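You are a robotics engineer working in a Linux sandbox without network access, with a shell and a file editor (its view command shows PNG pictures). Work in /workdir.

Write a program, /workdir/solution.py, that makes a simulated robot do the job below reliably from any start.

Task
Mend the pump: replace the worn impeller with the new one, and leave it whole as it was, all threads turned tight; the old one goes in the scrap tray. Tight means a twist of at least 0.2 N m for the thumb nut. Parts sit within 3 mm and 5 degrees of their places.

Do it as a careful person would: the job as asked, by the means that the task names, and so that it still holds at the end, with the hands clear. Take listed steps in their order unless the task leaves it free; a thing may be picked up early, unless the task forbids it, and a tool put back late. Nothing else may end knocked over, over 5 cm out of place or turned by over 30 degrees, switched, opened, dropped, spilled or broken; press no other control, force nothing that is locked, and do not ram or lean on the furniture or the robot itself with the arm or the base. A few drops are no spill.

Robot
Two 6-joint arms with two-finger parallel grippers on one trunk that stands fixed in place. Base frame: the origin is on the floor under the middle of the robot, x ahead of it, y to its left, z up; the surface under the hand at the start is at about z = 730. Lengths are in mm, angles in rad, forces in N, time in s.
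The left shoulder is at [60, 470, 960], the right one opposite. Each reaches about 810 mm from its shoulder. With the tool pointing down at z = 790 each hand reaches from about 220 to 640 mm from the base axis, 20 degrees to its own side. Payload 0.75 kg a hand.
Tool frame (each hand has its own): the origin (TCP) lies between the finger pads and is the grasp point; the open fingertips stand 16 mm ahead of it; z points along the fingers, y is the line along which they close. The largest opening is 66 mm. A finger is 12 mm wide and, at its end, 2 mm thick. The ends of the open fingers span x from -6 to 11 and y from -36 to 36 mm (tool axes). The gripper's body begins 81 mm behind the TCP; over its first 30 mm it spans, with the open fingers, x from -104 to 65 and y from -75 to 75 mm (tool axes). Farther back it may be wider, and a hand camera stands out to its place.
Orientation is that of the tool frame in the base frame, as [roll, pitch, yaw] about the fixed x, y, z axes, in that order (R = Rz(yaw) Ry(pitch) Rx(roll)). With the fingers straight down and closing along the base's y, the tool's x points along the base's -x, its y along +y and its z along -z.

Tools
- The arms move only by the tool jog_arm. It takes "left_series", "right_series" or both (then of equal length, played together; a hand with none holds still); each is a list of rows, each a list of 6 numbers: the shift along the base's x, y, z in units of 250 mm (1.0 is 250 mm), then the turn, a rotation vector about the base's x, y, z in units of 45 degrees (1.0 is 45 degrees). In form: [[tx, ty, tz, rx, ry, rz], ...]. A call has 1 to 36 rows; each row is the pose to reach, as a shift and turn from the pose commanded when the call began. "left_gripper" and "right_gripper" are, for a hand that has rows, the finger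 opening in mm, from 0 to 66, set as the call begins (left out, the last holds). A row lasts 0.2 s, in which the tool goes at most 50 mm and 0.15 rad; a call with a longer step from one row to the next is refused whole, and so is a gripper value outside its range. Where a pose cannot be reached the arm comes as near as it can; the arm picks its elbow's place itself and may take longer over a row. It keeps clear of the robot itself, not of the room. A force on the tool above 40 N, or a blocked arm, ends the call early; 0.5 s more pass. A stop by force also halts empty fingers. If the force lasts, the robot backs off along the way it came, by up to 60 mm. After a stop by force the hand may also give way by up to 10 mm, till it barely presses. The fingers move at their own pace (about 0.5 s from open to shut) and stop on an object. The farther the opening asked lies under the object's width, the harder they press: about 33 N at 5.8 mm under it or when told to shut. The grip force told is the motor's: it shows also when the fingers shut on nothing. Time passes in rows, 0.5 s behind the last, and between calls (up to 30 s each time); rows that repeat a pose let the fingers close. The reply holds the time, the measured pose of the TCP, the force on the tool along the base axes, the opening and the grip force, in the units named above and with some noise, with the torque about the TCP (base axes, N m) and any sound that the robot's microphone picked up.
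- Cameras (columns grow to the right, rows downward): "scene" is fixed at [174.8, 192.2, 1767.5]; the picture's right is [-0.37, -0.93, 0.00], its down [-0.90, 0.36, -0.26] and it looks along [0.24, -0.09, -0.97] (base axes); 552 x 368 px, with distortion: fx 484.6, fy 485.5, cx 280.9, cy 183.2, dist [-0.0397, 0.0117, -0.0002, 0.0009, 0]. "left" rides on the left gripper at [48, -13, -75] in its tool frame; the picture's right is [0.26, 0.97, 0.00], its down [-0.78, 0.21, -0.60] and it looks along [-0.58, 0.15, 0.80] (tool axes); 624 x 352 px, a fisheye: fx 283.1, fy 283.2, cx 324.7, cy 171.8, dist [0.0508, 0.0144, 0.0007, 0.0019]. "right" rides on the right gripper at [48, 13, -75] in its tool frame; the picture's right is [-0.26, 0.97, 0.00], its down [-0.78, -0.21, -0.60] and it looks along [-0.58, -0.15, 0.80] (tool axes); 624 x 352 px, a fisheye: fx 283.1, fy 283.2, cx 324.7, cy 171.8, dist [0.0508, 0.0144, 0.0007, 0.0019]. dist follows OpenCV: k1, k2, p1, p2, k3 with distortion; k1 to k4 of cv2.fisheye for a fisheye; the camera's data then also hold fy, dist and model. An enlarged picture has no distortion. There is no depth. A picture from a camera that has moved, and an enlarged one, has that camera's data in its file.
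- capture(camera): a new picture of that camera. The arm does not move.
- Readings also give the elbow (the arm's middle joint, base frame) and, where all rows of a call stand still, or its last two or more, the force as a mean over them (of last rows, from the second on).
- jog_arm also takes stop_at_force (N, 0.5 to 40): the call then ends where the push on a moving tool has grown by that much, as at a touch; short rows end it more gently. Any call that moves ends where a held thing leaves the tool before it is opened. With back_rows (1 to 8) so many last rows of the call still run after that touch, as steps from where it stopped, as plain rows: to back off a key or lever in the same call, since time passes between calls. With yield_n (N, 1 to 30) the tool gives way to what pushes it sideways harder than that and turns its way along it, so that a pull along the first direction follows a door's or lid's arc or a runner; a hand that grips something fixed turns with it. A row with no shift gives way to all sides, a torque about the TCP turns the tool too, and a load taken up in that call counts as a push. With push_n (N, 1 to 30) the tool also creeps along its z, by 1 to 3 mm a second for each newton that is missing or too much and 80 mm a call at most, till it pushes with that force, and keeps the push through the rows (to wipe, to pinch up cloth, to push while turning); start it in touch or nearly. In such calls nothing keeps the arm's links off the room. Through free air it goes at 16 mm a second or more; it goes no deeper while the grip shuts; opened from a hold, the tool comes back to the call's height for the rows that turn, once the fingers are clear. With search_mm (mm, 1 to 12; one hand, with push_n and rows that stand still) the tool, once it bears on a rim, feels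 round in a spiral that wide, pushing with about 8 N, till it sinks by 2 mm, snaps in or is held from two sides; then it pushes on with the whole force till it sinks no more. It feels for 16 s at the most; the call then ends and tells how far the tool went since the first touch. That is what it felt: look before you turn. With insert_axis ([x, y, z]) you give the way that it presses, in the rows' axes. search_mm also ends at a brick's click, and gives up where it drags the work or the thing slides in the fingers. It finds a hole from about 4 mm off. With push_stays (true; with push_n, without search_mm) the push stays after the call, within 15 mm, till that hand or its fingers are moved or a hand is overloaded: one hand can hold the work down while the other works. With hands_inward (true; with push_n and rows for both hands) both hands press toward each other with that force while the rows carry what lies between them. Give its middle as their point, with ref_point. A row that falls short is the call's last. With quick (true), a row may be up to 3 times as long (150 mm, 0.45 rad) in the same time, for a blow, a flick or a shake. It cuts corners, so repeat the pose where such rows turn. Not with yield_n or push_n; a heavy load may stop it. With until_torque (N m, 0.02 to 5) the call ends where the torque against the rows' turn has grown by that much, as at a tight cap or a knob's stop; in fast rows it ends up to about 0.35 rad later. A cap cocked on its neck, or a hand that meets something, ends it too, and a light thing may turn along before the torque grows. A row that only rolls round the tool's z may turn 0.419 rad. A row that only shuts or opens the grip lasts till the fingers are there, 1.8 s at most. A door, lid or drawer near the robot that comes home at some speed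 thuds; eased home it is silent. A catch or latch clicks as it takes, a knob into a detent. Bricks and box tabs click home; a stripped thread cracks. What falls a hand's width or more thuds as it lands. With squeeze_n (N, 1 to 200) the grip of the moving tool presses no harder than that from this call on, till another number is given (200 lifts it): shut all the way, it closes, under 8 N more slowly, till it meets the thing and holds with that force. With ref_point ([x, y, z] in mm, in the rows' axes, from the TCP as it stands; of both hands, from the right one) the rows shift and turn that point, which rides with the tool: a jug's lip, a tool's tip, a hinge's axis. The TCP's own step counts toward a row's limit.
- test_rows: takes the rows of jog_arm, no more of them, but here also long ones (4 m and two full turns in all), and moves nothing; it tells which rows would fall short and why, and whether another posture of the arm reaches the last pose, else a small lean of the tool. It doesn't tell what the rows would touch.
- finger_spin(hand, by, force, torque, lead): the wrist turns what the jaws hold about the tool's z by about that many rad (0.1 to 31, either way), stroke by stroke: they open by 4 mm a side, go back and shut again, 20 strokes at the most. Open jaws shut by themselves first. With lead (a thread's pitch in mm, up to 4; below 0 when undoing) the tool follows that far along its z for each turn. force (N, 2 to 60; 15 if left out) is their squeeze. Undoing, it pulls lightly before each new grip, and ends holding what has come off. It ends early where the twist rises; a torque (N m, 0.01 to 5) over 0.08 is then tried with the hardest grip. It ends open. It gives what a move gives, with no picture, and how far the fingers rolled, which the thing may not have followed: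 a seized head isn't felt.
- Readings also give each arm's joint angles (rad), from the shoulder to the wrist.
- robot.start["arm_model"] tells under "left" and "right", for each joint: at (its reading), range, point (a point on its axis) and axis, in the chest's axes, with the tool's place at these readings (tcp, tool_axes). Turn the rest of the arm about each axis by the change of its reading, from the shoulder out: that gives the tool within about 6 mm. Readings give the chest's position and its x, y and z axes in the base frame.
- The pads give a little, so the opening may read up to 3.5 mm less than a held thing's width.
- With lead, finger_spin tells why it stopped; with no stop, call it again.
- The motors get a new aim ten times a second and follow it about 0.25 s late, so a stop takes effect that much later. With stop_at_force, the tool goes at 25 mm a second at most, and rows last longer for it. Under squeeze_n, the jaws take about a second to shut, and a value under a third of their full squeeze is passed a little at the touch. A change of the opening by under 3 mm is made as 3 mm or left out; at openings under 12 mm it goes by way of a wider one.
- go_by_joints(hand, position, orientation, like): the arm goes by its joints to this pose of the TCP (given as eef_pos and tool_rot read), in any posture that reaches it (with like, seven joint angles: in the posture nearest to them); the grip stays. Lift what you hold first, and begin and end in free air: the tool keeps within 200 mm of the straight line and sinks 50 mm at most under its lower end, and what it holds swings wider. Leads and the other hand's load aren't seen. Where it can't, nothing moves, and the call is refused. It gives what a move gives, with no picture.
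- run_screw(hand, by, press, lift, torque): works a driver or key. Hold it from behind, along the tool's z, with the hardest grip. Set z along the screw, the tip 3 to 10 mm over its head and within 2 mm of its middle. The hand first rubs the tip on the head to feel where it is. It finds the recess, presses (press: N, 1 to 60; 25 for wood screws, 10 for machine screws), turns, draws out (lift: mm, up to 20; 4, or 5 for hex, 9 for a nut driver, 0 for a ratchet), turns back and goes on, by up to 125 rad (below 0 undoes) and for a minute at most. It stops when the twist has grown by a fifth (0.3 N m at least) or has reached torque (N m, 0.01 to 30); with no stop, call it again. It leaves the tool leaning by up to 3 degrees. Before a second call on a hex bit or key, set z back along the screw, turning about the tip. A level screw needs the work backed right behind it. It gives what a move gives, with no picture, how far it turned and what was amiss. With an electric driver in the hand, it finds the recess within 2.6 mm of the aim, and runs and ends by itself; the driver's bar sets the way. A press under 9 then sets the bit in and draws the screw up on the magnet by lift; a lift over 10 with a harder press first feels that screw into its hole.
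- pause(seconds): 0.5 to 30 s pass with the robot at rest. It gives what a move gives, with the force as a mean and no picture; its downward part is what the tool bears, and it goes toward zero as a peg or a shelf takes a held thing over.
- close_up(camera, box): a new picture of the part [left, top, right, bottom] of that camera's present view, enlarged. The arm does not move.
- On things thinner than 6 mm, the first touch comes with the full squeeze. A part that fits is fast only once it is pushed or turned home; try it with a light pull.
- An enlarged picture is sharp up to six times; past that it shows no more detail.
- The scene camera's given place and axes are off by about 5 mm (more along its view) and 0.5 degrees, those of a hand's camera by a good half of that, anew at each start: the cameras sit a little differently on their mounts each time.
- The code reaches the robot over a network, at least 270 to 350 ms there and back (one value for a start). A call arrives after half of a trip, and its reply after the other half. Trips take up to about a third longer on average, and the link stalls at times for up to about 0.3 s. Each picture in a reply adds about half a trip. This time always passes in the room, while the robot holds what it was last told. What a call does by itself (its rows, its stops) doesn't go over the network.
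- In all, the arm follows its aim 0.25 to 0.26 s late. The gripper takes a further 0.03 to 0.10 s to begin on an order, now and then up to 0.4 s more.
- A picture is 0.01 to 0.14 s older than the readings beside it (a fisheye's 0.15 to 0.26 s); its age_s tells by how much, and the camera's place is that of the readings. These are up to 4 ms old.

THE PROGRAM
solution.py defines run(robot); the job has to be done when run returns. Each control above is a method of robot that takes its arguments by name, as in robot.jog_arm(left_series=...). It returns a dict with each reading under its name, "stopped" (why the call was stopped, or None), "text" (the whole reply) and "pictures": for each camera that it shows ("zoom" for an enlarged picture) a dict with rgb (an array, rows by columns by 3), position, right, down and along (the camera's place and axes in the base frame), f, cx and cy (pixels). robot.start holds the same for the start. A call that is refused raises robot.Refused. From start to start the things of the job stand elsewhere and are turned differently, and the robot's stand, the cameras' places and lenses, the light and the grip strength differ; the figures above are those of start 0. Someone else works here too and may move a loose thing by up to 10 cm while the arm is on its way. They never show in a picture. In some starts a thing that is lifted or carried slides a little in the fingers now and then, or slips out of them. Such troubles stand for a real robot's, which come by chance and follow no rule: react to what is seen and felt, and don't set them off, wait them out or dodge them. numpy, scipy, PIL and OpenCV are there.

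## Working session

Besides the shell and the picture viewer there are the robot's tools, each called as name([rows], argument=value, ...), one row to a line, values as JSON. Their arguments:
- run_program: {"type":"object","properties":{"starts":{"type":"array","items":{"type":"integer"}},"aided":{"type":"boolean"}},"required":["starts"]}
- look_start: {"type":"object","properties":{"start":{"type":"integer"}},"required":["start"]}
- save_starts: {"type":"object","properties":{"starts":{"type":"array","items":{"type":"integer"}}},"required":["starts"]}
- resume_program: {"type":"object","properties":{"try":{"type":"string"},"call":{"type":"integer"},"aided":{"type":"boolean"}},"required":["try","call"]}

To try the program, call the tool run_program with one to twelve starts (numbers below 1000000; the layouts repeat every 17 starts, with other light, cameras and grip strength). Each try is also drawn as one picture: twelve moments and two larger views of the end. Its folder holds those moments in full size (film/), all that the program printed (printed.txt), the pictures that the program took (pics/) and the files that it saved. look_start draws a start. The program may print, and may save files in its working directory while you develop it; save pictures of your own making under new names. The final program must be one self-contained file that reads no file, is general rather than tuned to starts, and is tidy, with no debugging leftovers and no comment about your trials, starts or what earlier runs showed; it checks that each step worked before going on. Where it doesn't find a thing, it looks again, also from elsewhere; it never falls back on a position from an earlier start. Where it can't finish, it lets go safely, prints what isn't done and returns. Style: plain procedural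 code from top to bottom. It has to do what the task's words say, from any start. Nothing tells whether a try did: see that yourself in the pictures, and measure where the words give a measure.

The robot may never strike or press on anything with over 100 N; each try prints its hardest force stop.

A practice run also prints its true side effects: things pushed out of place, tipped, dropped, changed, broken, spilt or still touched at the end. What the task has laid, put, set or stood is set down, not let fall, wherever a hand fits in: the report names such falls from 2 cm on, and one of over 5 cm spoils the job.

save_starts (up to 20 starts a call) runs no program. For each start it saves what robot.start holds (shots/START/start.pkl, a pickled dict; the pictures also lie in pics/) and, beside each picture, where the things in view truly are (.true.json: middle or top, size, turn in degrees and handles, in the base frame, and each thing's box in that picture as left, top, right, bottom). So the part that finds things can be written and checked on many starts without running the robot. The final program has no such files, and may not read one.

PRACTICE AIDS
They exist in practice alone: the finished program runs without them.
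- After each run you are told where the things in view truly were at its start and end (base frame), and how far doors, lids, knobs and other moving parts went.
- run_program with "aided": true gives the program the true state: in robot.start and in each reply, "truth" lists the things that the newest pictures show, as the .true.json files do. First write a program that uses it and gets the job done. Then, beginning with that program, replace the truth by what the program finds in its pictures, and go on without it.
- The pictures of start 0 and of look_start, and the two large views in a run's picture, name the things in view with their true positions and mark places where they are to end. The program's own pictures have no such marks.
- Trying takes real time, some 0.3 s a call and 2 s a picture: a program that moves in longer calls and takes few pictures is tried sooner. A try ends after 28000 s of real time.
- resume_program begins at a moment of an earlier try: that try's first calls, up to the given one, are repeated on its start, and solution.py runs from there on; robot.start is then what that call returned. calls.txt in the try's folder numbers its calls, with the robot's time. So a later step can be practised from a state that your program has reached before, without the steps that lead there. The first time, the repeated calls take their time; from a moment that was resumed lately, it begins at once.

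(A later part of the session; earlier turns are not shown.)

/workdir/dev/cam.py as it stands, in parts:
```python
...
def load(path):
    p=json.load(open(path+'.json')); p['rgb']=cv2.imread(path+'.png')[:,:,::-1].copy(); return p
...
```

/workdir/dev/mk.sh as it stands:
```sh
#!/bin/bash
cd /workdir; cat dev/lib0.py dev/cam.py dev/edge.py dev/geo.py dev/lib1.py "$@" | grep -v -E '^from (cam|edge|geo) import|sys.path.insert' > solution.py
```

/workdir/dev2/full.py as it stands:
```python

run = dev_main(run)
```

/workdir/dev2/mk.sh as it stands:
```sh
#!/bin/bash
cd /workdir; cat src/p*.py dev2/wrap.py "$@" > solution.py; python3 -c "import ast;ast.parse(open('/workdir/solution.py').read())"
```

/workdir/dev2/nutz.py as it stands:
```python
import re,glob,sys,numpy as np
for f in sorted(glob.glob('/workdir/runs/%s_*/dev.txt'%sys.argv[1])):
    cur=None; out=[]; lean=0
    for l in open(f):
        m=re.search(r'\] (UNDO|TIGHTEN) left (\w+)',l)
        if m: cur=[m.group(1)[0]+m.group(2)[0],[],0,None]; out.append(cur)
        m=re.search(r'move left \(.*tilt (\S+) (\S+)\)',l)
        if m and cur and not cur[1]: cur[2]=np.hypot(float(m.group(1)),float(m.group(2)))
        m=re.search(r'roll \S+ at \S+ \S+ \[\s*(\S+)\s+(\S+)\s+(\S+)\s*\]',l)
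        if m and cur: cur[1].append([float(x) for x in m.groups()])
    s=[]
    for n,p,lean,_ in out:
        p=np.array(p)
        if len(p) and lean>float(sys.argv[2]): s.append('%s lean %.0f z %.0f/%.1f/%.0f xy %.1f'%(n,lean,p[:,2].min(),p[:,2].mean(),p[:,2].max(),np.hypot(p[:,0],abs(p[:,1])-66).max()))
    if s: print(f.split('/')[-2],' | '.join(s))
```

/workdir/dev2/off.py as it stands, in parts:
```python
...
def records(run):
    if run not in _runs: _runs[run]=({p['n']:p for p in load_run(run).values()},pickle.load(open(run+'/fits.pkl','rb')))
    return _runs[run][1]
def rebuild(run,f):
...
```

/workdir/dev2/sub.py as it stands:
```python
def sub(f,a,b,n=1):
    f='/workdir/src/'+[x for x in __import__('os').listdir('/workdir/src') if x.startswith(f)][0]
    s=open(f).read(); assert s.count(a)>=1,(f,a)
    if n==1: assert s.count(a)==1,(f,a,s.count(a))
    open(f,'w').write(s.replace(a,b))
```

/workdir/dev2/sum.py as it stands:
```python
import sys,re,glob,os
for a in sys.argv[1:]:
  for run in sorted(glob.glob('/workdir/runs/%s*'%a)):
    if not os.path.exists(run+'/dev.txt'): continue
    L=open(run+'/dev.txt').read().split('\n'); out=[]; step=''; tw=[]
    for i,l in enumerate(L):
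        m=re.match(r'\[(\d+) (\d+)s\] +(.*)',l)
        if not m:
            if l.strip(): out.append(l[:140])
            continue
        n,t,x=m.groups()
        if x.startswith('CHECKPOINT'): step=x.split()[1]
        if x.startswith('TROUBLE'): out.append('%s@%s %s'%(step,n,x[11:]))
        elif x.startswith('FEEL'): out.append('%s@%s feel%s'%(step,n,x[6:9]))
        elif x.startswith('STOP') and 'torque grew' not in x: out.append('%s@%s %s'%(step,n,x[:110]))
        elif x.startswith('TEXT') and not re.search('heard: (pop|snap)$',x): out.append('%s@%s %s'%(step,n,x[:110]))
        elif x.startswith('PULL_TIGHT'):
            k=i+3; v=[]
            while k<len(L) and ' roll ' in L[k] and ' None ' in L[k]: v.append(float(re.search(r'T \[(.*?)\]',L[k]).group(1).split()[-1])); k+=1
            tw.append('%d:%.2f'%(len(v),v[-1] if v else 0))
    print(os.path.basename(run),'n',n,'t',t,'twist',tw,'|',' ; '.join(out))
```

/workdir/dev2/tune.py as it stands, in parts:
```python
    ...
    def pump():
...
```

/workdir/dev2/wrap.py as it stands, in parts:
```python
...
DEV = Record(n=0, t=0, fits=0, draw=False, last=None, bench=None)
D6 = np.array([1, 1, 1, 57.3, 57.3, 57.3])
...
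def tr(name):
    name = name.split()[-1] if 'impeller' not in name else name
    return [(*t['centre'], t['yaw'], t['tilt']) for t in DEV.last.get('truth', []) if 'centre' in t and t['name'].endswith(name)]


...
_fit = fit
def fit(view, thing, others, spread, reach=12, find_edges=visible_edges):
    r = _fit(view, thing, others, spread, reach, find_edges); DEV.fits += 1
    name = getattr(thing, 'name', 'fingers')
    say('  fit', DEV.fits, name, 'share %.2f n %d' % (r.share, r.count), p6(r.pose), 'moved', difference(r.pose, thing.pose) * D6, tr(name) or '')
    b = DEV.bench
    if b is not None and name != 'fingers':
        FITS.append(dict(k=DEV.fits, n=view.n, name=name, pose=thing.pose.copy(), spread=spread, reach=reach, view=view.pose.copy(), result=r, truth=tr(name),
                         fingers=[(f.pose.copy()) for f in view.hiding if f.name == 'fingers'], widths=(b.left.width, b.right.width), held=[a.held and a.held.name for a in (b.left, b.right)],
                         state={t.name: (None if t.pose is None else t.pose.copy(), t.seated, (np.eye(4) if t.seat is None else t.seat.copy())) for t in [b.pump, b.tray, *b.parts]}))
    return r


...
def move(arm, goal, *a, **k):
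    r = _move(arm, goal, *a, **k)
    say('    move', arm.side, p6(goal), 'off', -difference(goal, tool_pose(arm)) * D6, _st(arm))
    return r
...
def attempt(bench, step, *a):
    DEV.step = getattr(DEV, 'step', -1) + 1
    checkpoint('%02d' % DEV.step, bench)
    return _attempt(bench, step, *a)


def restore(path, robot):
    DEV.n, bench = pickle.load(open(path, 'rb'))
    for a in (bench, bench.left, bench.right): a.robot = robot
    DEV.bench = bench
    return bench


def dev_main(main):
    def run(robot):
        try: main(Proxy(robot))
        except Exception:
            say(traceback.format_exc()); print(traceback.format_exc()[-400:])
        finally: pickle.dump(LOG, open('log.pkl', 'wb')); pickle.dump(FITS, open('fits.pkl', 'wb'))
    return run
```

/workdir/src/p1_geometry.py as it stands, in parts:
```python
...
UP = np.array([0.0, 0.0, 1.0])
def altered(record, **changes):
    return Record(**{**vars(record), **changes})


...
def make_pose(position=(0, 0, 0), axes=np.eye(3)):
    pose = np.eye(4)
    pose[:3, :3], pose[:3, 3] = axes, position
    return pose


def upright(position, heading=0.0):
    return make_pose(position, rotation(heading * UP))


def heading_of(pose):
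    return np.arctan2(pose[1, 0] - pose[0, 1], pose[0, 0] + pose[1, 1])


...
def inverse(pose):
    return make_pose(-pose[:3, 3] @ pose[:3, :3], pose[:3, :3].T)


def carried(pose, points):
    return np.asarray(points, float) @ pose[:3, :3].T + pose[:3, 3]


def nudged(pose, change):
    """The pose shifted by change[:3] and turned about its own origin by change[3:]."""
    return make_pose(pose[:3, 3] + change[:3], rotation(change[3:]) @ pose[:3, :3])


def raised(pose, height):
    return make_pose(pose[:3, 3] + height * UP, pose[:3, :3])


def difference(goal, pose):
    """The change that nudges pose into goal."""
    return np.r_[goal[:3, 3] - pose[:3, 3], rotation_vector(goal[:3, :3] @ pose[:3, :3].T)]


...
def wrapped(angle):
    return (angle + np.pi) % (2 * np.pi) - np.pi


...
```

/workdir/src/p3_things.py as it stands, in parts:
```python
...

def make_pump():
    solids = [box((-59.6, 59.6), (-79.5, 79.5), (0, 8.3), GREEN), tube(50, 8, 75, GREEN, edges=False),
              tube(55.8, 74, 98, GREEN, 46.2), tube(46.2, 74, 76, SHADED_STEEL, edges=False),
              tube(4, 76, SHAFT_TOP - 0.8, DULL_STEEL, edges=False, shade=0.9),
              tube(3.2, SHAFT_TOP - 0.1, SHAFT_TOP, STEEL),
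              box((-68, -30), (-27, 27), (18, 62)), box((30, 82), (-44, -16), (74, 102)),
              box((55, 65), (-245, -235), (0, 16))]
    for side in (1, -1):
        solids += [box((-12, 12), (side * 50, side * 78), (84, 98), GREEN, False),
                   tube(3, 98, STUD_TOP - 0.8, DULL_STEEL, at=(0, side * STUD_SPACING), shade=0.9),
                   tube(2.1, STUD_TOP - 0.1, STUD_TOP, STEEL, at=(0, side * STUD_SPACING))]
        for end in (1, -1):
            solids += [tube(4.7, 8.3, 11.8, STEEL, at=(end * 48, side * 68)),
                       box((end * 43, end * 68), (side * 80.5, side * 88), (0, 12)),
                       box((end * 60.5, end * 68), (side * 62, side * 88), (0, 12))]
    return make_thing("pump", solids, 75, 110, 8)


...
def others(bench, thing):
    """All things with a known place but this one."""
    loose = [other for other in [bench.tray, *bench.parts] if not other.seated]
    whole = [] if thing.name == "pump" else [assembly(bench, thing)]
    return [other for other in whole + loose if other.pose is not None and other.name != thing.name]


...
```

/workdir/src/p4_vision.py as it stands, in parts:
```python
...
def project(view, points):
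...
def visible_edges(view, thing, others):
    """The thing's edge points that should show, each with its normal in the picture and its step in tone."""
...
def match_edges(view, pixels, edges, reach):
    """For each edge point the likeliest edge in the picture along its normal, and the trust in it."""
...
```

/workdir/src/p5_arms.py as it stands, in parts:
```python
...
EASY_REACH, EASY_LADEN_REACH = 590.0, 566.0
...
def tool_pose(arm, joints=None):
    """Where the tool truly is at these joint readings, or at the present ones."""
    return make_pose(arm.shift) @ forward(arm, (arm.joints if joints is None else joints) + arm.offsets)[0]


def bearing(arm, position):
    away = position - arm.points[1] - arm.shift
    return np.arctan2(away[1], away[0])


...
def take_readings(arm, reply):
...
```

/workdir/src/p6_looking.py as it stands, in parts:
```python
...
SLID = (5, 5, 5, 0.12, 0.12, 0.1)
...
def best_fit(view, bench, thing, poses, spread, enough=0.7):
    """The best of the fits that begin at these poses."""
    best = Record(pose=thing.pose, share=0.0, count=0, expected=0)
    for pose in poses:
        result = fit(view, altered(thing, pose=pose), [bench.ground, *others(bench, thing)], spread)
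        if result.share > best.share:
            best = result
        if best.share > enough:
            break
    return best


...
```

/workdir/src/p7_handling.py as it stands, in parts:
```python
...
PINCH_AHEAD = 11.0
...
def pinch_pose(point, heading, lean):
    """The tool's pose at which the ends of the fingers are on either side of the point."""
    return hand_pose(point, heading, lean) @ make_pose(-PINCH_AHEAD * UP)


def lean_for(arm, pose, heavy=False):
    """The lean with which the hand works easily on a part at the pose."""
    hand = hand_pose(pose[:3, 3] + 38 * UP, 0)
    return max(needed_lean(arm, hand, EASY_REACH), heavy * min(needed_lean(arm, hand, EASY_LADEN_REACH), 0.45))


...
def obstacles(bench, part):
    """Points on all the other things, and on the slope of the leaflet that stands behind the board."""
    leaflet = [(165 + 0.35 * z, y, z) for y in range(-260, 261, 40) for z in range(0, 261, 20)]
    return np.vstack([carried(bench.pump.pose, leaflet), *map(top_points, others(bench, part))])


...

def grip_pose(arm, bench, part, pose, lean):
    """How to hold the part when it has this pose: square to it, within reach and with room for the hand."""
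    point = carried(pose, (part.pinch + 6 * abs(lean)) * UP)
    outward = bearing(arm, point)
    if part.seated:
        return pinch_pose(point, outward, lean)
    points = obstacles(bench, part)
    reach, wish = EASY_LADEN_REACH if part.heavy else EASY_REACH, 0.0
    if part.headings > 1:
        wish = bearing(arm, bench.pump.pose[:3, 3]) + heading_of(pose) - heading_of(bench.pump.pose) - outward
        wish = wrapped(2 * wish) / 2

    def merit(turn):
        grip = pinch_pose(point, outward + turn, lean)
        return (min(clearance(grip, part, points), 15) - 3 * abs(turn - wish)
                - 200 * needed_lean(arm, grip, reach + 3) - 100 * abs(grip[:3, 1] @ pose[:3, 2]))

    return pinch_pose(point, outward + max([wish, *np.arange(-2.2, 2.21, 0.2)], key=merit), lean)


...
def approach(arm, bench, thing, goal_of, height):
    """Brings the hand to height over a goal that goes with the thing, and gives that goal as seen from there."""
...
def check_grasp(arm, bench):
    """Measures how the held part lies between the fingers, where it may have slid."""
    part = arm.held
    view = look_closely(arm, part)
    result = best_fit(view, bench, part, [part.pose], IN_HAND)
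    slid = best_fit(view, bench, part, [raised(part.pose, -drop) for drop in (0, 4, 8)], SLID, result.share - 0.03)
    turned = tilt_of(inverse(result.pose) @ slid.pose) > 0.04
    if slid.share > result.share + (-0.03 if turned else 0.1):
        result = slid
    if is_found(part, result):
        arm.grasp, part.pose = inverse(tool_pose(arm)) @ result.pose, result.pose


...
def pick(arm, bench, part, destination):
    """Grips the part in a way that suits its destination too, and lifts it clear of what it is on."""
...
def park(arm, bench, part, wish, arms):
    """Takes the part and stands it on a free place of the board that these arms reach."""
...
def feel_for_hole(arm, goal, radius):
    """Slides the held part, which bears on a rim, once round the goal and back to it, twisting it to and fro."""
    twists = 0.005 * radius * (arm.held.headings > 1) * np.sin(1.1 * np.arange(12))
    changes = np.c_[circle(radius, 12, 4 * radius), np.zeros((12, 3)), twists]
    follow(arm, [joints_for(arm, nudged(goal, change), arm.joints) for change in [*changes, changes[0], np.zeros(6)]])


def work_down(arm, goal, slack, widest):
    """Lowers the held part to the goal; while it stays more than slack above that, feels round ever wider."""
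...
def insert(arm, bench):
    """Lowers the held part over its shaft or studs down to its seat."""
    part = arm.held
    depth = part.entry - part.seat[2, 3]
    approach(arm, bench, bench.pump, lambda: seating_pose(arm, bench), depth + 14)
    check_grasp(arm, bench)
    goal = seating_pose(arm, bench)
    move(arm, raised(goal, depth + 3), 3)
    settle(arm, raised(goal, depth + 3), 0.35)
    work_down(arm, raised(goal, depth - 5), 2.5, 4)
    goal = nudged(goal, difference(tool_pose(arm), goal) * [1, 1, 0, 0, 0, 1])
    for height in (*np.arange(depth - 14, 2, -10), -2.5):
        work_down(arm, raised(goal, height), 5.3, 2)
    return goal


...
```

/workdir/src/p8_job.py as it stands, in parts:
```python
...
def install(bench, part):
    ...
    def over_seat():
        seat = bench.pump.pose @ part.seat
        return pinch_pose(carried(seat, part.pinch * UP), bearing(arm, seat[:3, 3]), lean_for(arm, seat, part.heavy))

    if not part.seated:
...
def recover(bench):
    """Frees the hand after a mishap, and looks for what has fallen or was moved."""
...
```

```bash
cd /workdir && cat > dev2/lay.py <<'EOF'
exec(open('/workdir/dev2/off.py').read())
import __main__
seen={}
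for run in sorted(glob.glob('/workdir/runs/03[238]_*'))+sorted(glob.glob('/workdir/runs/024_*')):
    k=int(run.split('start')[1])%17
    f=run+'/state_09.pkl'
    if k in seen or not os.path.exists(f): continue
    try: n,b=pickle.load(open(f,'rb'))
    except Exception as e: print(run,e); continue
    a=b.left; seat=b.pump.pose@b.cover.seat
    seen[k]=(run[14:],b.pump.pose[:2,3],np.degrees(heading_of(b.pump.pose)),np.degrees(bearing(a,seat[:3,3])),lean_for(a,seat,True),lean_for(a,seat,False),b.cover.pose[:2,3],np.degrees(bearing(a,b.cover.pose[:3,3])),lean_for(a,b.cover.pose,True))
for k in sorted(seen): print(k,'%s %s head %.0f bearing %.0f lean %.2f %.2f | cover %s bearing %.0f lean %.2f'%seen[k])
EOF
python3 dev2/lay.py
```

```text
0 033_start102 [422.11 235.34] head 0 bearing -33 lean 0.00 0.00 | cover [474.56 540.33] bearing 9 lean 0.00
1 033_start103 [427.03 129.57] head 0 bearing -43 lean 0.00 0.00 | cover [480.17 434.85] bearing -5 lean 0.00
2 032_start19 [537.41 124.07] head 0 bearing -36 lean 0.11 0.00 | cover [591.7  429.56] bearing -3 lean 0.00
3 032_start37 [487.15 122.45] head 0 bearing -39 lean 0.00 0.00 | cover [539.28 426.88] bearing -4 lean 0.00
4 033_start106 [425.87 131.34] head -0 bearing -44 lean 0.00 0.00 | cover [481.   435.39] bearing -5 lean 0.00
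5 033_start107 [434.06 130.75] head 1 bearing -42 lean 0.00 0.00 | cover [485.58 435.79] bearing -5 lean 0.00
6 033_start108 [429.73 130.48] head 0 bearing -42 lean 0.00 0.00 | cover [486.24 435.4 ] bearing -5 lean 0.00
7 032_start24 [481.66  94.99] head 0 bearing -43 lean 0.10 0.00 | cover [534.21 401.08] bearing -10 lean 0.00
8 033_start110 [428.16 146.55] head 0 bearing -42 lean 0.00 0.00 | cover [479.46 452.12] bearing -4 lean 0.00
9 033_start111 [393.12  79.96] head 0 bearing -50 lean 0.00 0.00 | cover [445.1  384.52] bearing -13 lean 0.00
10 032_start27 [483.42  67.93] head -0 bearing -43 lean 0.12 0.00 | cover [539.67 372.36] bearing -10 lean 0.00
11 038_start113 [426.5  128.43] head 0 bearing -43 lean 0.00 0.00 | cover [480.62 432.21] bearing -5 lean 0.00
12 038_start114 [430.66 189.14] head 0 bearing -38 lean 0.00 0.00 | cover [484.28 494.1 ] bearing 2 lean 0.00
13 032_start13 [428.31 127.31] head -0 bearing -44 lean 0.00 0.00 | cover [485.29 431.61] bearing -5 lean 0.00
14 032_start14 [391.52  91.28] head 1 bearing -50 lean 0.00 0.00 | cover [441.81 395.11] bearing -12 lean 0.00
15 032_start15 [427.31 126.91] head -0 bearing -42 lean 0.00 0.00 | cover [481.93 431.69] bearing -5 lean 0.00
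16 032_start33 [434.59  81.73] head -1 bearing -47 lean 0.00 0.00 | cover [493.63 385.04] bearing -12 lean 0.00
```

```bash
cd /workdir && cp -r src src_old5 && python3 - <<'EOF'
exec(open('/workdir/dev2/sub.py').read())
sub('p7','''def grip_pose(arm, bench, part, pose, lean):
    """How to hold the part when it has this pose: square to it, within reach and with room for the hand."""
    point = carried(pose, (part.pinch + 6 * abs(lean)) * UP)
    outward = bearing(arm, point)
    if part.seated:
        return pinch_pose(point, outward, lean)
    points = obstacles(bench, part)
    reach, wish = EASY_LADEN_REACH if part.heavy else EASY_REACH, 0.0
    if part.headings > 1:
        wish = bearing(arm, bench.pump.pose[:3, 3]) + heading_of(pose) - heading_of(bench.pump.pose) - outward
        wish = wrapped(2 * wish) / 2
''','''def best_turn(arm, part, pose):
    """The hand's best heading, counted from outward. Gripped in line with its ears, a part cannot swing on them."""
    return (part.headings > 1) * wrapped(2 * (heading_of(pose) - bearing(arm, pose[:3, 3]))) / 2


def grip_pose(arm, bench, part, pose, lean):
    """How to hold the part when it has this pose: square to it, within reach and with room for the hand."""
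    point = carried(pose, (part.pinch + 6 * abs(lean)) * UP)
    outward, wish = bearing(arm, point), best_turn(arm, part, pose)
    if part.seated:
        return pinch_pose(point, outward + wish, lean)
    points, reach = obstacles(bench, part), EASY_LADEN_REACH if part.heavy else EASY_REACH
''')
sub('p8','''        return pinch_pose(carried(seat, part.pinch * UP), bearing(arm, seat[:3, 3]), lean_for(arm, seat, part.heavy))
''','''        heading = bearing(arm, seat[:3, 3]) + best_turn(arm, part, seat)
        return pinch_pose(carried(seat, part.pinch * UP), heading, lean_for(arm, seat, part.heavy))
''')
sub('p7','''        work_down(arm, raised(goal, height), 5.3, 2)''','''        work_down(arm, raised(goal, height), 5.3, 1)''')
EOF
cat > dev2/x15.py <<'EOF'

_seating = seating_pose
ERR = [np.zeros(6)]
def seating_pose(arm, bench):
    return nudged(_seating(arm, bench), ERR[0])
_best_turn = best_turn
OLD = [False]
def best_turn(arm, part, pose):
    if OLD[0] and part.headings > 1:
        return wrapped(2 * (bearing(arm, DEV.bench.pump.pose[:3, 3]) + heading_of(pose) - heading_of(DEV.bench.pump.pose) - bearing(arm, pose[:3, 3]))) / 2
    return _best_turn(arm, part, pose)
NF = [0]
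_feel2 = feel_for_hole
def feel_for_hole(*a):
    NF[0] += 1; return _feel2(*a)

def trial(bench, part, errors):
    arm = bench.left
    def over_seat():
        seat = bench.pump.pose @ part.seat
        heading = bearing(arm, seat[:3, 3]) + best_turn(arm, part, seat)
        return pinch_pose(carried(seat, part.pinch * UP), heading, lean_for(arm, seat, part.heavy))
    for e in errors:
        if not arm.held:
            approach(arm, bench, bench.pump, over_seat, 65)
            pick(arm, bench, part, bench.pump.pose @ part.seat)
        ERR[0] = np.r_[e[0], e[1], 0, 0, 0, np.radians(e[2])]; NF[0] = 0; n0 = DEV.n; out = 'ok'
        try: insert(arm, bench)
        except RuntimeError as t: out = 'FAIL ' + str(t)[-12:]
        ERR[0] = np.zeros(6)
        here = tool_pose(arm); goal = seating_pose(arm, bench); d = -difference(goal, here) * D6
        move(arm, raised(here, 45 - d[2]), 5, free=False)
        g = arm.grasp; check_grasp(arm, bench)
        t = [x for x in tr(part.name)]
        print(part.name, 'old' if OLD[0] else 'new', e, out, 'feels', NF[0], 'end', d[[0, 1, 2, 5]].round(1), 'truth', t and t[0][3:], flush=True)
        if not t or t[0][4] > 2 or out != 'ok':
            park(arm, bench, part, (50, 305) if part is bench.cover else (-80, 305), [arm])
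    if arm.held: park(arm, bench, part, (50, 305) if part is bench.cover else (-80, 305), [arm])

ERRS = [(0, 0, 0), (1.5, 0, 0), (0, 1.5, 0), (-1.5, 0, 0), (0, -1.5, 0), (0.8, 0, 0.7), (-0.8, 0, 0.7), (0.8, 0, -0.7), (-0.8, 0, -0.7), (0, 0, 1.2), (0, 0, -1.2), (2, 2, 0), (-2, -2, 0)]
def experiment(robot):
    bench = restore(STATE, robot)
    take_readings(bench.left, robot.start)
    for old in (False, True):
        OLD[0] = old
        try: trial(bench, bench.cover, ERRS)
        except RuntimeError as e: print('ERR', e); recover(bench)
STATE='/workdir/runs/038_start104/state_09.pkl'
run = dev_main(experiment)
EOF
dev2/mk.sh dev2/x15.py
```

```text
(no output)
```

resume_program(try="038_start104", call=332, aided=true)

```text
start 104: the program ran to its end; ended at 1834 s after 514 calls; force stops 0; side effects: none; picture: runs/039_start104/film.png
truly, at the start (base frame, mm): new impeller middle [617.0, -195.0, 753.0], turned 136.0 degrees; pump cover middle [529.0, 130.0, 852.0], turned -90.0 degrees; inlet strainer middle [529.0, 130.0, 863.0], turned -90.0 degrees; thumb nut middle [529.0, 196.0, 858.0], turned -90.0 degrees; thumb nut middle [529.0, 64.0, 858.0], turned -90.0 degrees; scrap tray top [439.0, -140.0, 746.0], turned -90.0 degrees; scrap tray middle [439.0, -140.0, 754.0], turned -90.0 degrees; coolant pump middle [536.0, 130.0, 802.0], turned -90.0 degrees; pump board middle [509.0, 130.0, 742.0], turned -90.0 degrees
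truly, at the end (base frame, mm): new impeller middle [530.0, 130.0, 831.0], turned -175.0 degrees; pump cover middle [583.0, 435.0, 754.0], turned -79.0 degrees; inlet strainer middle [447.0, 436.0, 759.0], turned -90.0 degrees; hub cap middle [531.0, 129.0, 849.0], turned -91.0 degrees; thumb nut middle [529.0, 311.0, 750.0], turned 81.0 degrees; thumb nut middle [463.0, 310.0, 750.0], turned 89.0 degrees; worn impeller middle [440.0, -139.0, 757.0], turned -118.0 degrees; scrap tray top [439.0, -140.0, 746.0], turned -90.0 degrees; coolant pump middle [538.0, 129.0, 802.0], turned -90.0 degrees; pump board middle [510.0, 130.0, 742.0], turned -90.0 degrees; leaflet middle [838.0, 109.0, 863.0], turned -99.0 degrees
cover new (0, 0, 0) ok feels 0 end [ 0.2 -0.7  0.6  0.1] truth (-90.0, 0)
cover new (1.5, 0, 0) ok feels 0 end [ 0.5 -0.6  0.1 -0. ] truth (-90.0, 0)
cover new (0, 1.5, 0) ok feels 0 end [0.3 0.1 0.4 0.1] truth (-90.0, 0)
cover new (-1.5, 0, 0) ok feels 0 end [-0.7  0.2  0.6  0.1] truth (-90.0, 0)
cover new (0, -1.5, 0) ok feels 1 end [-0.  -1.1  0.5  0.1] truth (-90.0, 0)
cover new (0.8, 0, 0.7) ok feels 1 end [ 0.3 -0.   1.3  0.2] truth (-90.0, 2)
cover new (-0.8, 0, 0.7) ok feels 0 end [-0.3 -0.1  0.5  0.6] truth (-89.0, 0)
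cover new (0.8, 0, -0.7) ok feels 3 end [ 0.6 -1.5  1.1  0.1] truth (-90.0, 2)
cover new (-0.8, 0, -0.7) ok feels 0 end [ 0.2 -0.9  0.2 -0.6] truth (-90.0, 0)
cover new (0, 0, 1.2) ok feels 6 end [-0.4 -0.2  0.7  0.5] truth (-89.0, 1)
cover new (0, 0, -1.2) ok feels 1 end [ 0.  -0.2 -0.2 -0.9] truth (-90.0, 0)
cover new (2, 2, 0) ok feels 7 end [ 0.7 -0.1  0.4 -0.5] truth (-90.0, 0)
cover new (-2, -2, 0) ok feels 0 end [-0.7 -1.   1.   0. ] truth (-89.0, 0)
cover old (0, 0, 0) ok feels 0 end [ 0.5 -0.2  0.  -0.3] truth (-90.0, 0)
cover old (1.5, 0, 0) FAIL id not go on feels 3 end [ 2.   1.6 13.4  0.3] truth (-87.0, 10)
cover old (0, 1.5, 0) ok feels 1 end [ 0.7 -0.6  0.  -0.3] truth (-90.0, 0)
cover old (-1.5, 0, 0) ok feels 0 end [ 0.1 -1.   0.5  0.2] truth (-89.0, 0)
cover old (0, -1.5, 0) ok feels 3 end [ 0.6 -1.1  0.2 -0.6] truth (-90.0, 0)
cover old (0.8, 0, 0.7) FAIL id not go on feels 3 end [ 3.2  2.1 10.8  0.9] truth (-86.0, 12)
cover old (-0.8, 0, 0.7) ok feels 2 end [-0.2 -1.1  0.9  0.1] truth (-89.0, 0)
cover old (0.8, 0, -0.7) ok feels 3 end [ 0.5 -1.2  0.6 -1.4] truth (-89.0, 0)
cover old (-0.8, 0, -0.7) ok feels 0 end [ 0.3 -0.2  0.4 -0.7] truth (-90.0, 0)
cover old (0, 0, 1.2) FAIL id not go on feels 1 end [ 1.6  1.8 14.4  1.1] truth (-87.0, 11)
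cover old (0, 0, -1.2) ok feels 0 end [ 1.  -0.8  0.2 -1. ] truth (-90.0, 0)
cover old (2, 2, 0) FAIL id not go on feels 3 end [ 3.2  2.2 11.7 -0.1] truth (-86.0, 12)
cover old (-2, -2, 0) FAIL id not go on feels 7 end [-3.3 -2.5 20.7  0.2] truth (-80.0, 3)
```

```bash
cd /workdir && cat > dev2/hs.py <<'EOF'
exec(open('/workdir/dev2/off.py').read())
import time
from multiprocessing import Pool
def scan(view,bench,thing,best,spread,step,reach):
    known=[bench.ground,*others(bench,thing)]
    res=[fit(view,altered(thing,pose=best.pose@upright([0,0,0],t)),known,spread,reach) for t in np.arange(-0.32,0.33,step)]
    return max([best,*res],key=lambda r:3*r.count-r.expected)
def job(run):
    out=[]; done=set()
    for f in records(run):
        if f['name'] not in('cover','strainer') or f['spread'][5]<0.1 or not f['truth'] or f['n'] in done: continue
        if f['result'].share<0.45: continue
        done.add(f['n'])
        v,b,t=rebuild(run,f); r=f['result']
        tru=np.radians(f['truth'][0][3]+90); e=lambda r: np.degrees(wrapped(2*(heading_of(r.pose)-tru))/2)
        t0=time.time(); a=scan(v,b,t,r,f['spread'],0.08,12); t1=time.time(); c=scan(v,b,t,r,f['spread'],0.04,0); t2=time.time()
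        out.append((run[14:],f['k'],f['name'],any(f['held']),e(r),r.share,r.count,e(a),a.share,a.count,e(c),c.share,c.count,t1-t0,t2-t1))
    return out
if __name__=='__main__':
    runs=[r for a in sys.argv[1:] for r in sorted(glob.glob('/workdir/runs/%s*'%a))]
    with Pool(4) as p: R=sum(p.map(job,runs),[])
    print(len(R))
    for r in R:
        if max(abs(r[4]),abs(r[7]),abs(r[10]))>1.6: print('%s #%d %s held %d | %.1f %.2f %d | %.1f %.2f %d | %.1f %.2f %d | %.2f %.2f'%r)
EOF
nproc; time python3 dev2/hs.py 038_start104 038_start105 038_start112 032_start14 033_start107
```

```text
2
70
038_start104 #88 cover held 1 | -7.8 0.75 103 | -0.3 0.86 118 | -0.3 0.87 121 | 1.24 1.08
038_start104 #89 cover held 0 | -8.2 0.64 103 | -0.0 0.84 139 | 0.0 0.83 137 | 1.18 1.06
038_start104 #91 cover held 0 | -8.8 0.76 123 | 0.1 0.93 140 | 0.1 0.93 140 | 1.18 1.06
038_start104 #94 cover held 1 | -8.7 0.66 84 | -0.1 0.81 100 | -0.1 0.81 100 | 1.19 1.06
038_start104 #99 cover held 0 | -9.1 0.77 125 | -0.0 0.93 142 | -0.0 0.93 142 | 1.26 1.02
038_start104 #101 cover held 0 | -8.8 0.77 124 | -0.0 0.93 136 | -0.0 0.93 136 | 1.25 1.08
038_start104 #104 cover held 1 | -8.6 0.66 84 | -0.2 0.81 101 | -0.1 0.82 102 | 1.18 0.69
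038_start104 #109 cover held 0 | -8.9 0.77 121 | 0.1 0.91 136 | 0.1 0.93 138 | 0.83 0.66
038_start104 #111 cover held 0 | -8.6 0.78 121 | 0.1 0.93 136 | 0.1 0.93 137 | 0.71 0.78
038_start104 #114 cover held 1 | -7.9 0.69 82 | -0.1 0.80 91 | -0.1 0.79 91 | 0.92 0.79
038_start105 #80 cover held 1 | -2.1 0.71 90 | -0.3 0.80 102 | -0.3 0.80 102 | 1.16 1.11
038_start105 #82 cover held 1 | -6.6 0.65 91 | 0.8 0.81 114 | 0.8 0.80 113 | 1.22 0.95
038_start105 #83 cover held 0 | -7.3 0.72 118 | 0.1 0.86 147 | 0.1 0.86 146 | 1.28 0.91
038_start105 #85 cover held 0 | -7.7 0.77 121 | 0.1 0.88 143 | 0.1 0.89 144 | 1.17 1.03
038_start105 #88 cover held 1 | -7.4 0.69 80 | 0.4 0.87 103 | 0.4 0.87 103 | 1.18 1.06
038_start105 #91 cover held 0 | -12.1 0.77 117 | 0.4 0.87 137 | 0.4 0.87 138 | 1.24 1.12
real	0m42.111s
user	1m21.086s
sys	0m0.367s
```

```bash
cd /workdir && grep -E "fit [0-9]+ " runs/039_start104/dev.txt | head -14 | cut -c1-200; cat dev2/ov.py | head -20; ls runs/039_start104 | head -20; ls runs/039_start104/pics | head
```

```text
[334 744s]   fit 1 pump share 0.74 n 272 (540.9 127.3 742.0 | h -0.1 tilt 0.0 0.0) moved [ 0.06 -0.15 -0.04 -0.02  0.03 -0.05] [(536.0, 130.0, 802.0, -90.0, 0)]
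[337 752s]   fit 2 cover share 0.87 n 152 (597.2 432.0 740.0 | h -0.0 tilt 0.0 0.0) moved [ 0.16 -0.42 -0.63 -0.01  0.01  0.16] [(585.0, 436.0, 754.0, -90.0, 0)]
[345 769s]   fit 3 pump share 0.69 n 11 (540.2 127.4 742.0 | h -0.2 tilt -0.0 -0.0) moved [-0.7   0.09 -0.03  0.   -0.   -0.12] [(536.0, 130.0, 802.0, -90.0, 0)]
[346 769s]   fit 4 cover share 0.82 n 99 (540.7 127.0 879.0 | h -0.1 tilt -0.2 -0.1) moved [-0.42  0.03  0.77  0.24  0.01  0.08] [(530.0, 130.0, 890.0, -90.0, 0)]
[346 769s]   fit 5 cover share 0.81 n 101 (540.9 127.0 878.8 | h 0.1 tilt -0.5 -0.5) moved [-0.28  0.04  0.59  0.68 -0.23  0.3 ] [(530.0, 130.0, 890.0, -90.0, 0)]
[356 789s]   fit 6 cover share 0.79 n 95 (540.2 127.1 882.4 | h -0.1 tilt -0.1 -0.2) moved [-0.28  0.01  0.38  0.08 -0.01 -0.08] [(529.0, 130.0, 894.0, -90.0, 0)]
[356 789s]   fit 7 cover share 0.79 n 98 (540.3 127.1 882.3 | h -0.0 tilt -0.0 -0.4) moved [-0.25  0.03  0.35  0.28  0.02  0.03] [(529.0, 130.0, 894.0, -90.0, 0)]
[358 792s]   fit 8 pump share 0.59 n 10 (540.6 127.0 742.0 | h -0.1 tilt -0.0 -0.0) moved [-0.33 -0.3  -0.01  0.   -0.   -0.07] [(536.0, 130.0, 802.0, -90.0, 0)]
[359 792s]   fit 9 cover share 0.80 n 96 (543.0 126.9 873.7 | h -0.1 tilt 0.2 -0.1) moved [ 0.24  0.13 -0.31  0.03  0.1   0.06] [(532.0, 130.0, 885.0, -90.0, 0)]
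[359 792s]   fit 10 cover share 0.79 n 96 (543.1 126.8 873.5 | h -0.0 tilt 0.2 -0.3) moved [ 0.34  0.07 -0.5   0.22  0.08  0.14] [(532.0, 130.0, 885.0, -90.0, 0)]
[369 812s]   fit 11 cover share 0.76 n 93 (541.3 126.8 887.7 | h -0.1 tilt -0.1 0.2) moved [-0.11 -0.03  0.35  0.01 -0.08 -0.08] [(530.0, 130.0, 899.0, -90.0, 0)]
[369 812s]   fit 12 cover share 0.73 n 88 (541.3 126.8 887.8 | h 0.1 tilt -0.6 -0.2) moved [-0.11 -0.08  0.42  0.35 -0.53  0.11] [(530.0, 130.0, 899.0, -90.0, 0)]
[371 814s]   fit 13 pump share 0.65 n 11 (540.2 127.5 742.0 | h -0.0 tilt -0.0 0.0) moved [-0.69  0.19 -0.04 -0.   -0.    0.03] [(536.0, 130.0, 802.0, -90.0, 0)]
[372 814s]   fit 14 cover share 0.76 n 93 (541.7 128.0 878.5 | h -0.1 tilt -0.1 0.1) moved [ 0.06  0.01 -0.12  0.1   0.07  0.05] [(531.0, 131.0, 890.0, -90.0, 0)]
exec(open('/workdir/dev2/off.py').read())
# usage: ov.py run:k,k run:k ...
ims=[]
for a in sys.argv[1:]:
    run,ks=a.split(':'); run='runs/'+run
    for k in ks.split(','):
        f=[f for f in records(run) if f['k']==int(k)][0]; r=refit(run,f,True); ims.append(r.im); print(run,k,f['name'],'%.2f'%r.share,r.count,r.moved)
grid(ims,4)
calls.txt
dev.txt
film
film.png
fits.pkl
log.pkl
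pics
printed.txt
solution.py
381_zoom.json
381_zoom.png
383_left.json
383_left.png
386_left.json
386_left.png
394_left.json
394_left.png
395_left.json
395_left.png
```

```bash
cd /workdir && cat dev2/pic.py; python3 - <<'EOF'
import cv2,numpy as np
fs=['383_left','386_left','394_left','395_left']
ims=[cv2.imread('/workdir/runs/039_start104/pics/%s.png'%f) for f in fs]
cv2.imwrite('/workdir/v.png',np.vstack([np.hstack(ims[:2]),np.hstack(ims[2:])]))
EOF
```

```text
exec(open('/workdir/dev2/off.py').read())
# pic.py run:n,n ... -> raw pictures by call number
ims=[]
for a in sys.argv[1:]:
    run,ks=a.split(':'); run='runs/'+run; records(run); P=_runs[run][0]
    for k in ks.split(','):
        p=P[int(k)]; im=cv2.imread(p['file']); s=min(624/im.shape[1],368/im.shape[0]); im=cv2.resize(im,None,fx=s,fy=s,interpolation=cv2.INTER_AREA)
        cv2.putText(im,'%s %s'%(run[5:],k),(3,14),cv2.FONT_HERSHEY_SIMPLEX,.45,(0,255,255),1); ims.append(im)
grid(ims,2 if len(ims)<5 else 3)
```

View /workdir/v.png

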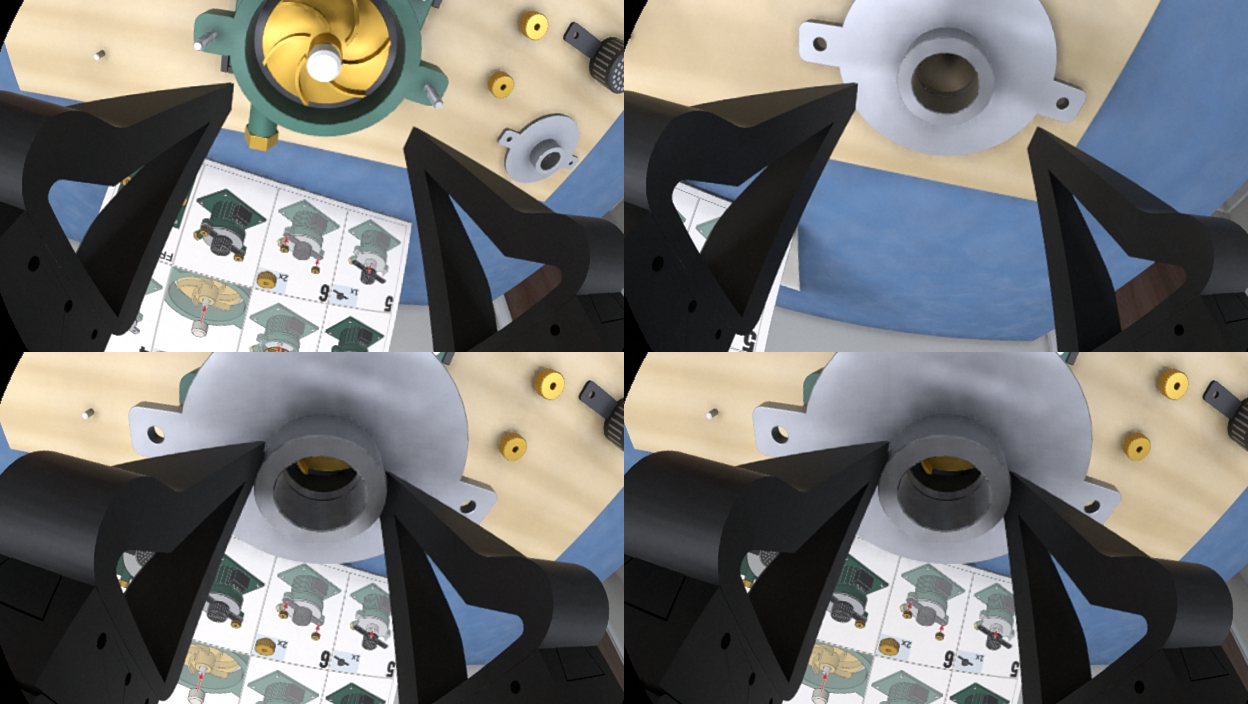

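```bash
cd /workdir && python3 - <<'EOF'
exec(open('/workdir/dev2/sub.py').read())
sub('p4','''def fit(view, thing, others, spread, reach=12, find_edges=visible_edges):''','''def best_heading(view, thing, others):
    """The thing's pose, turned about its own axis to where most of its edges are found."""
    def merit(pose):
        edges = visible_edges(view, altered(thing, pose=pose), others)
        if len(edges.points) < 12:
            return -np.inf
        return (match_edges(view, project(view, carried(pose, edges.points)), edges, 2)[1] - 0.3).sum()

    return max((thing.pose @ upright([0, 0, 0], turn) for turn in 0.035 * np.arange(-45, 45)), key=merit)


def fit(view, thing, others, spread, reach=12, find_edges=visible_edges):''')
sub('p6','''    """The best of the fits that begin at these poses."""
    best = Record(pose=thing.pose, share=0.0, count=0, expected=0)
    for pose in poses:
        result = fit(view, altered(thing, pose=pose), [bench.ground, *others(bench, thing)], spread)
        if result.share > best.share:
            best = result
        if best.share > enough:
            break
    return best
''','''    """The best of the fits that begin at these poses. The round body of a part with ears fits at any heading."""
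    best, known = Record(pose=thing.pose, share=0.0, count=0, expected=0), [bench.ground, *others(bench, thing)]
    for pose in poses:
        result = fit(view, altered(thing, pose=pose), known, spread)
        if result.share > best.share:
            best = result
        if best.share > enough:
            break
    if has_ears(thing) and spread[5] >= 0.1 and best.share > 0.3:
        turned = fit(view, altered(thing, pose=best_heading(view, altered(thing, pose=best.pose), known)), known, spread)
        best = max(best, turned, key=lambda result: 3 * result.count - result.expected)
    return best
''')
sub('p3','''def make_pump():''','''def has_ears(thing):
    return thing.seat is not None and thing.headings > 1


def make_pump():''')
sub('p7','''    slid = best_fit(view, bench, part, [raised(part.pose, -drop) for drop in (0, 4, 8)], SLID, result.share - 0.03)
''','''    pinch = tool_pose(arm) @ make_pose(PINCH_AHEAD * UP)
    poses = [raised(part.pose, -drop) for drop in (0, 4, 8)]
    poses += [nudged(pinch, np.r_[0, 0, 0, swing * pinch[:3, 1]]) @ inverse(pinch) @ part.pose
              for swing in (0.13, -0.13, 0.26, -0.26)]
    slid = best_fit(view, bench, part, poses, SLID, max(result.share - 0.03, 0.6))
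''')
EOF
sed -i 's/(part.headings > 1) \* wrapped/has_ears(part) * wrapped/; s/if part.headings > 1:/if has_ears(part):/; s/(arm.held.headings > 1)/has_ears(arm.held)/' src/p7*.py; grep -n "headings" src/*.py
cat > dev2/hs.py <<'EOF'
exec(open('/workdir/dev2/off.py').read())
import time
from multiprocessing import Pool
def job(run):
    out=[]; done=set()
    for f in records(run):
        if f['name'] not in('cover','strainer') or f['spread'][5]<0.1 or not f['truth'] or f['n'] in done: continue
        if f['result'].share<0.45: continue
        done.add(f['n'])
        v,b,t=rebuild(run,f); r=f['result']
        tru=np.radians(f['truth'][0][3]+90); e=lambda r: np.degrees(wrapped(2*(heading_of(r.pose)-tru))/2)
        t0=time.time(); a=best_fit(v,b,t,[t.pose],f['spread']); t1=time.time()
        c=best_fit(v,b,t,[t.pose@upright([0,0,0],np.random.uniform(0.3,2.8))],f['spread'])
        out.append((run[14:],f['k'],f['name'],any(f['held']),e(r),r.share,r.count,e(a),a.share,a.count,e(c),c.share,c.count,t1-t0))
    return out
if __name__=='__main__':
    runs=[r for a in sys.argv[1:] for r in sorted(glob.glob('/workdir/runs/%s*'%a))]
    with Pool(2) as p: R=sum(p.map(job,runs),[])
    print(len(R))
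    for r in R:
        if max(abs(r[4]),abs(r[7]),abs(r[10]))>1.6: print('%s #%d %s held %d | %.1f %.2f %d | %.1f %.2f %d | %.1f %.2f %d | %.2f'%r)
EOF
time python3 dev2/hs.py 038_start104 038_start105 038_start112 032_start14 033_start107
```

```text
src/p3_things.py:15:def make_thing(name, solids, radius, face, headings=1, shiny=False):
src/p3_things.py:18:    headings says at how many turns, within half a circle, it has to be looked for.
src/p3_things.py:20:    return Record(name=name, solids=solids, radius=radius, face=face, headings=headings, shiny=shiny,
src/p3_things.py:30:    return thing.seat is not None and thing.headings > 1
src/p4_vision.py:144:def look_alikes(view, thing, ground, radius, headings):
src/p4_vision.py:165:        for heading in headings:
src/p6_looking.py:71:    turns = (0, 0.13, -0.13, np.pi / 2) if thing.headings > 1 and spread is FROM_AFAR else (0,)
src/p6_looking.py:83:    """Notes where the thing is. If it is nearly upright it stands, at the nearer of its two like headings."""
src/p6_looking.py:108:    headings = np.arange(thing.headings) * np.pi / thing.headings
src/p6_looking.py:110:    for pose in look_alikes(altered(view, hiding=view.hiding + known), trial, bench.ground, radius, headings)[:3]:
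70
038_start104 #88 cover held 1 | -7.8 0.75 103 | -0.3 0.86 118 | -0.3 0.85 117 | 1.22
038_start104 #89 cover held 0 | -8.2 0.64 103 | 0.0 0.82 135 | -0.0 0.83 137 | 1.23
038_start104 #91 cover held 0 | -8.8 0.76 123 | 0.1 0.93 140 | 0.1 0.93 140 | 1.21
038_start104 #94 cover held 1 | -8.7 0.66 84 | -0.1 0.81 100 | -0.1 0.80 99 | 1.26
038_start104 #99 cover held 0 | -9.1 0.77 125 | -0.0 0.93 142 | -0.1 0.93 142 | 1.20
038_start104 #101 cover held 0 | -8.8 0.77 124 | -0.0 0.92 135 | -0.1 0.92 140 | 1.23
038_start104 #104 cover held 1 | -8.6 0.66 84 | -0.1 0.81 101 | 87.7 0.69 76 | 1.25
038_start104 #109 cover held 0 | -8.9 0.77 121 | 0.1 0.92 137 | 0.1 0.92 137 | 1.22
038_start104 #111 cover held 0 | -8.6 0.78 121 | 0.1 0.92 135 | 0.1 0.93 137 | 1.20
038_start104 #114 cover held 1 | -7.9 0.69 82 | -0.1 0.78 90 | -0.6 0.77 87 | 1.20
038_start104 #116 cover held 1 | 0.2 0.89 113 | 0.2 0.89 113 | -86.0 0.83 95 | 1.19
038_start105 #80 cover held 1 | -2.1 0.71 90 | -0.3 0.80 102 | -0.3 0.82 104 | 1.23
038_start105 #82 cover held 1 | -6.6 0.65 91 | 0.8 0.81 113 | 0.8 0.80 112 | 1.19
038_start105 #83 cover held 0 | -7.3 0.72 118 | 0.1 0.86 147 | 0.1 0.86 147 | 1.24
038_start105 #85 cover held 0 | -7.7 0.77 121 | 0.1 0.88 143 | 0.1 0.88 142 | 1.22
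038_start105 #88 cover held 1 | -7.4 0.69 80 | 0.4 0.86 102 | 0.4 0.85 101 | 1.27
038_start105 #91 cover held 0 | -12.1 0.77 117 | 0.4 0.87 137 | 0.5 0.87 138 | 1.20
038_start105 #104 cover held 1 | -0.1 0.83 108 | -0.1 0.83 108 | -78.2 0.78 84 | 1.22
033_start107 #84 cover held 1 | 0.3 0.80 103 | 0.3 0.80 103 | -78.8 0.78 86 | 1.22
033_start107 #86 cover held 1 | 0.3 0.81 113 | 0.3 0.83 116 | -42.7 0.85 101 | 1.26
real	1m29.543s
user	2m52.297s
sys	0m0.212s
```

```bash
cd /workdir && awk 'length>120{print FILENAME": "FNR}' src/*.py; cat > dev2/x16.py <<'EOF'

def experiment(robot):
    bench = restore(STATE, robot)
    take_readings(bench.left, robot.start)
    DEV.step = 8
    for s in [(install, bench.cover), (install, bench.strainer), (fasten, bench.nuts[0]), (fasten, bench.nuts[1]), (withdraw,)]:
        print(attempt(bench, *s))
STATE='/workdir/runs/038_start104/state_09.pkl'
run = dev_main(experiment)
EOF
dev2/mk.sh dev2/x16.py
```

```text
src/p6_looking.py: 59
```

resume_program(try="038_start104", call=332, aided=true)

```text
start 104: the program ran to its end; ended at 1284 s after 227 calls; force stops 0; side effects: none; picture: runs/040_start104/film.png
truly, at the start (base frame, mm): new impeller middle [617.0, -195.0, 753.0], turned 136.0 degrees; pump cover middle [529.0, 130.0, 852.0], turned -90.0 degrees; inlet strainer middle [529.0, 130.0, 863.0], turned -90.0 degrees; thumb nut middle [529.0, 196.0, 858.0], turned -90.0 degrees; thumb nut middle [529.0, 64.0, 858.0], turned -90.0 degrees; scrap tray top [439.0, -140.0, 746.0], turned -90.0 degrees; scrap tray middle [439.0, -140.0, 754.0], turned -90.0 degrees; coolant pump middle [536.0, 130.0, 802.0], turned -90.0 degrees; pump board middle [509.0, 130.0, 742.0], turned -90.0 degrees
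truly, at the end (base frame, mm): pump cover middle [530.0, 130.0, 852.0], turned -90.0 degrees; inlet strainer middle [529.0, 130.0, 863.0], turned -90.0 degrees; thumb nut middle [529.0, 197.0, 858.0], turned 31.0 degrees; thumb nut middle [530.0, 65.0, 858.0], turned 37.0 degrees; worn impeller middle [440.0, -139.0, 757.0], turned -118.0 degrees; scrap tray top [439.0, -140.0, 746.0], turned -90.0 degrees
True
True
True
True
True
```

```bash
cd /workdir && python3 - <<'EOF'
exec(open('/workdir/dev2/sub.py').read())
sub('p6','''        turned = fit(view, altered(thing, pose=best_heading(view, altered(thing, pose=best.pose), known)), known, spread)
        best = max(best, turned, key=lambda result: 3 * result.count - result.expected)
''','''        turned = altered(thing, pose=best_heading(view, altered(thing, pose=best.pose), known))
        best = max(best, fit(view, turned, known, spread), key=lambda result: 3 * result.count - result.expected)
''')
EOF
python3 dev2/sum.py 040; python3 dev2/nutz.py 040 3; dev2/mk.sh dev2/full.py
```

```text
040_start104 n 559 t 1283 twist ['10:0.33', '6:0.37'] | 10@381 feel1.0 ; 11@406 feel1.0 ; 11@407 feel1.5 ; 12@490 feel1.0
040_start104 Tr lean 12 z 130/133.5/139 xy 4.7
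```

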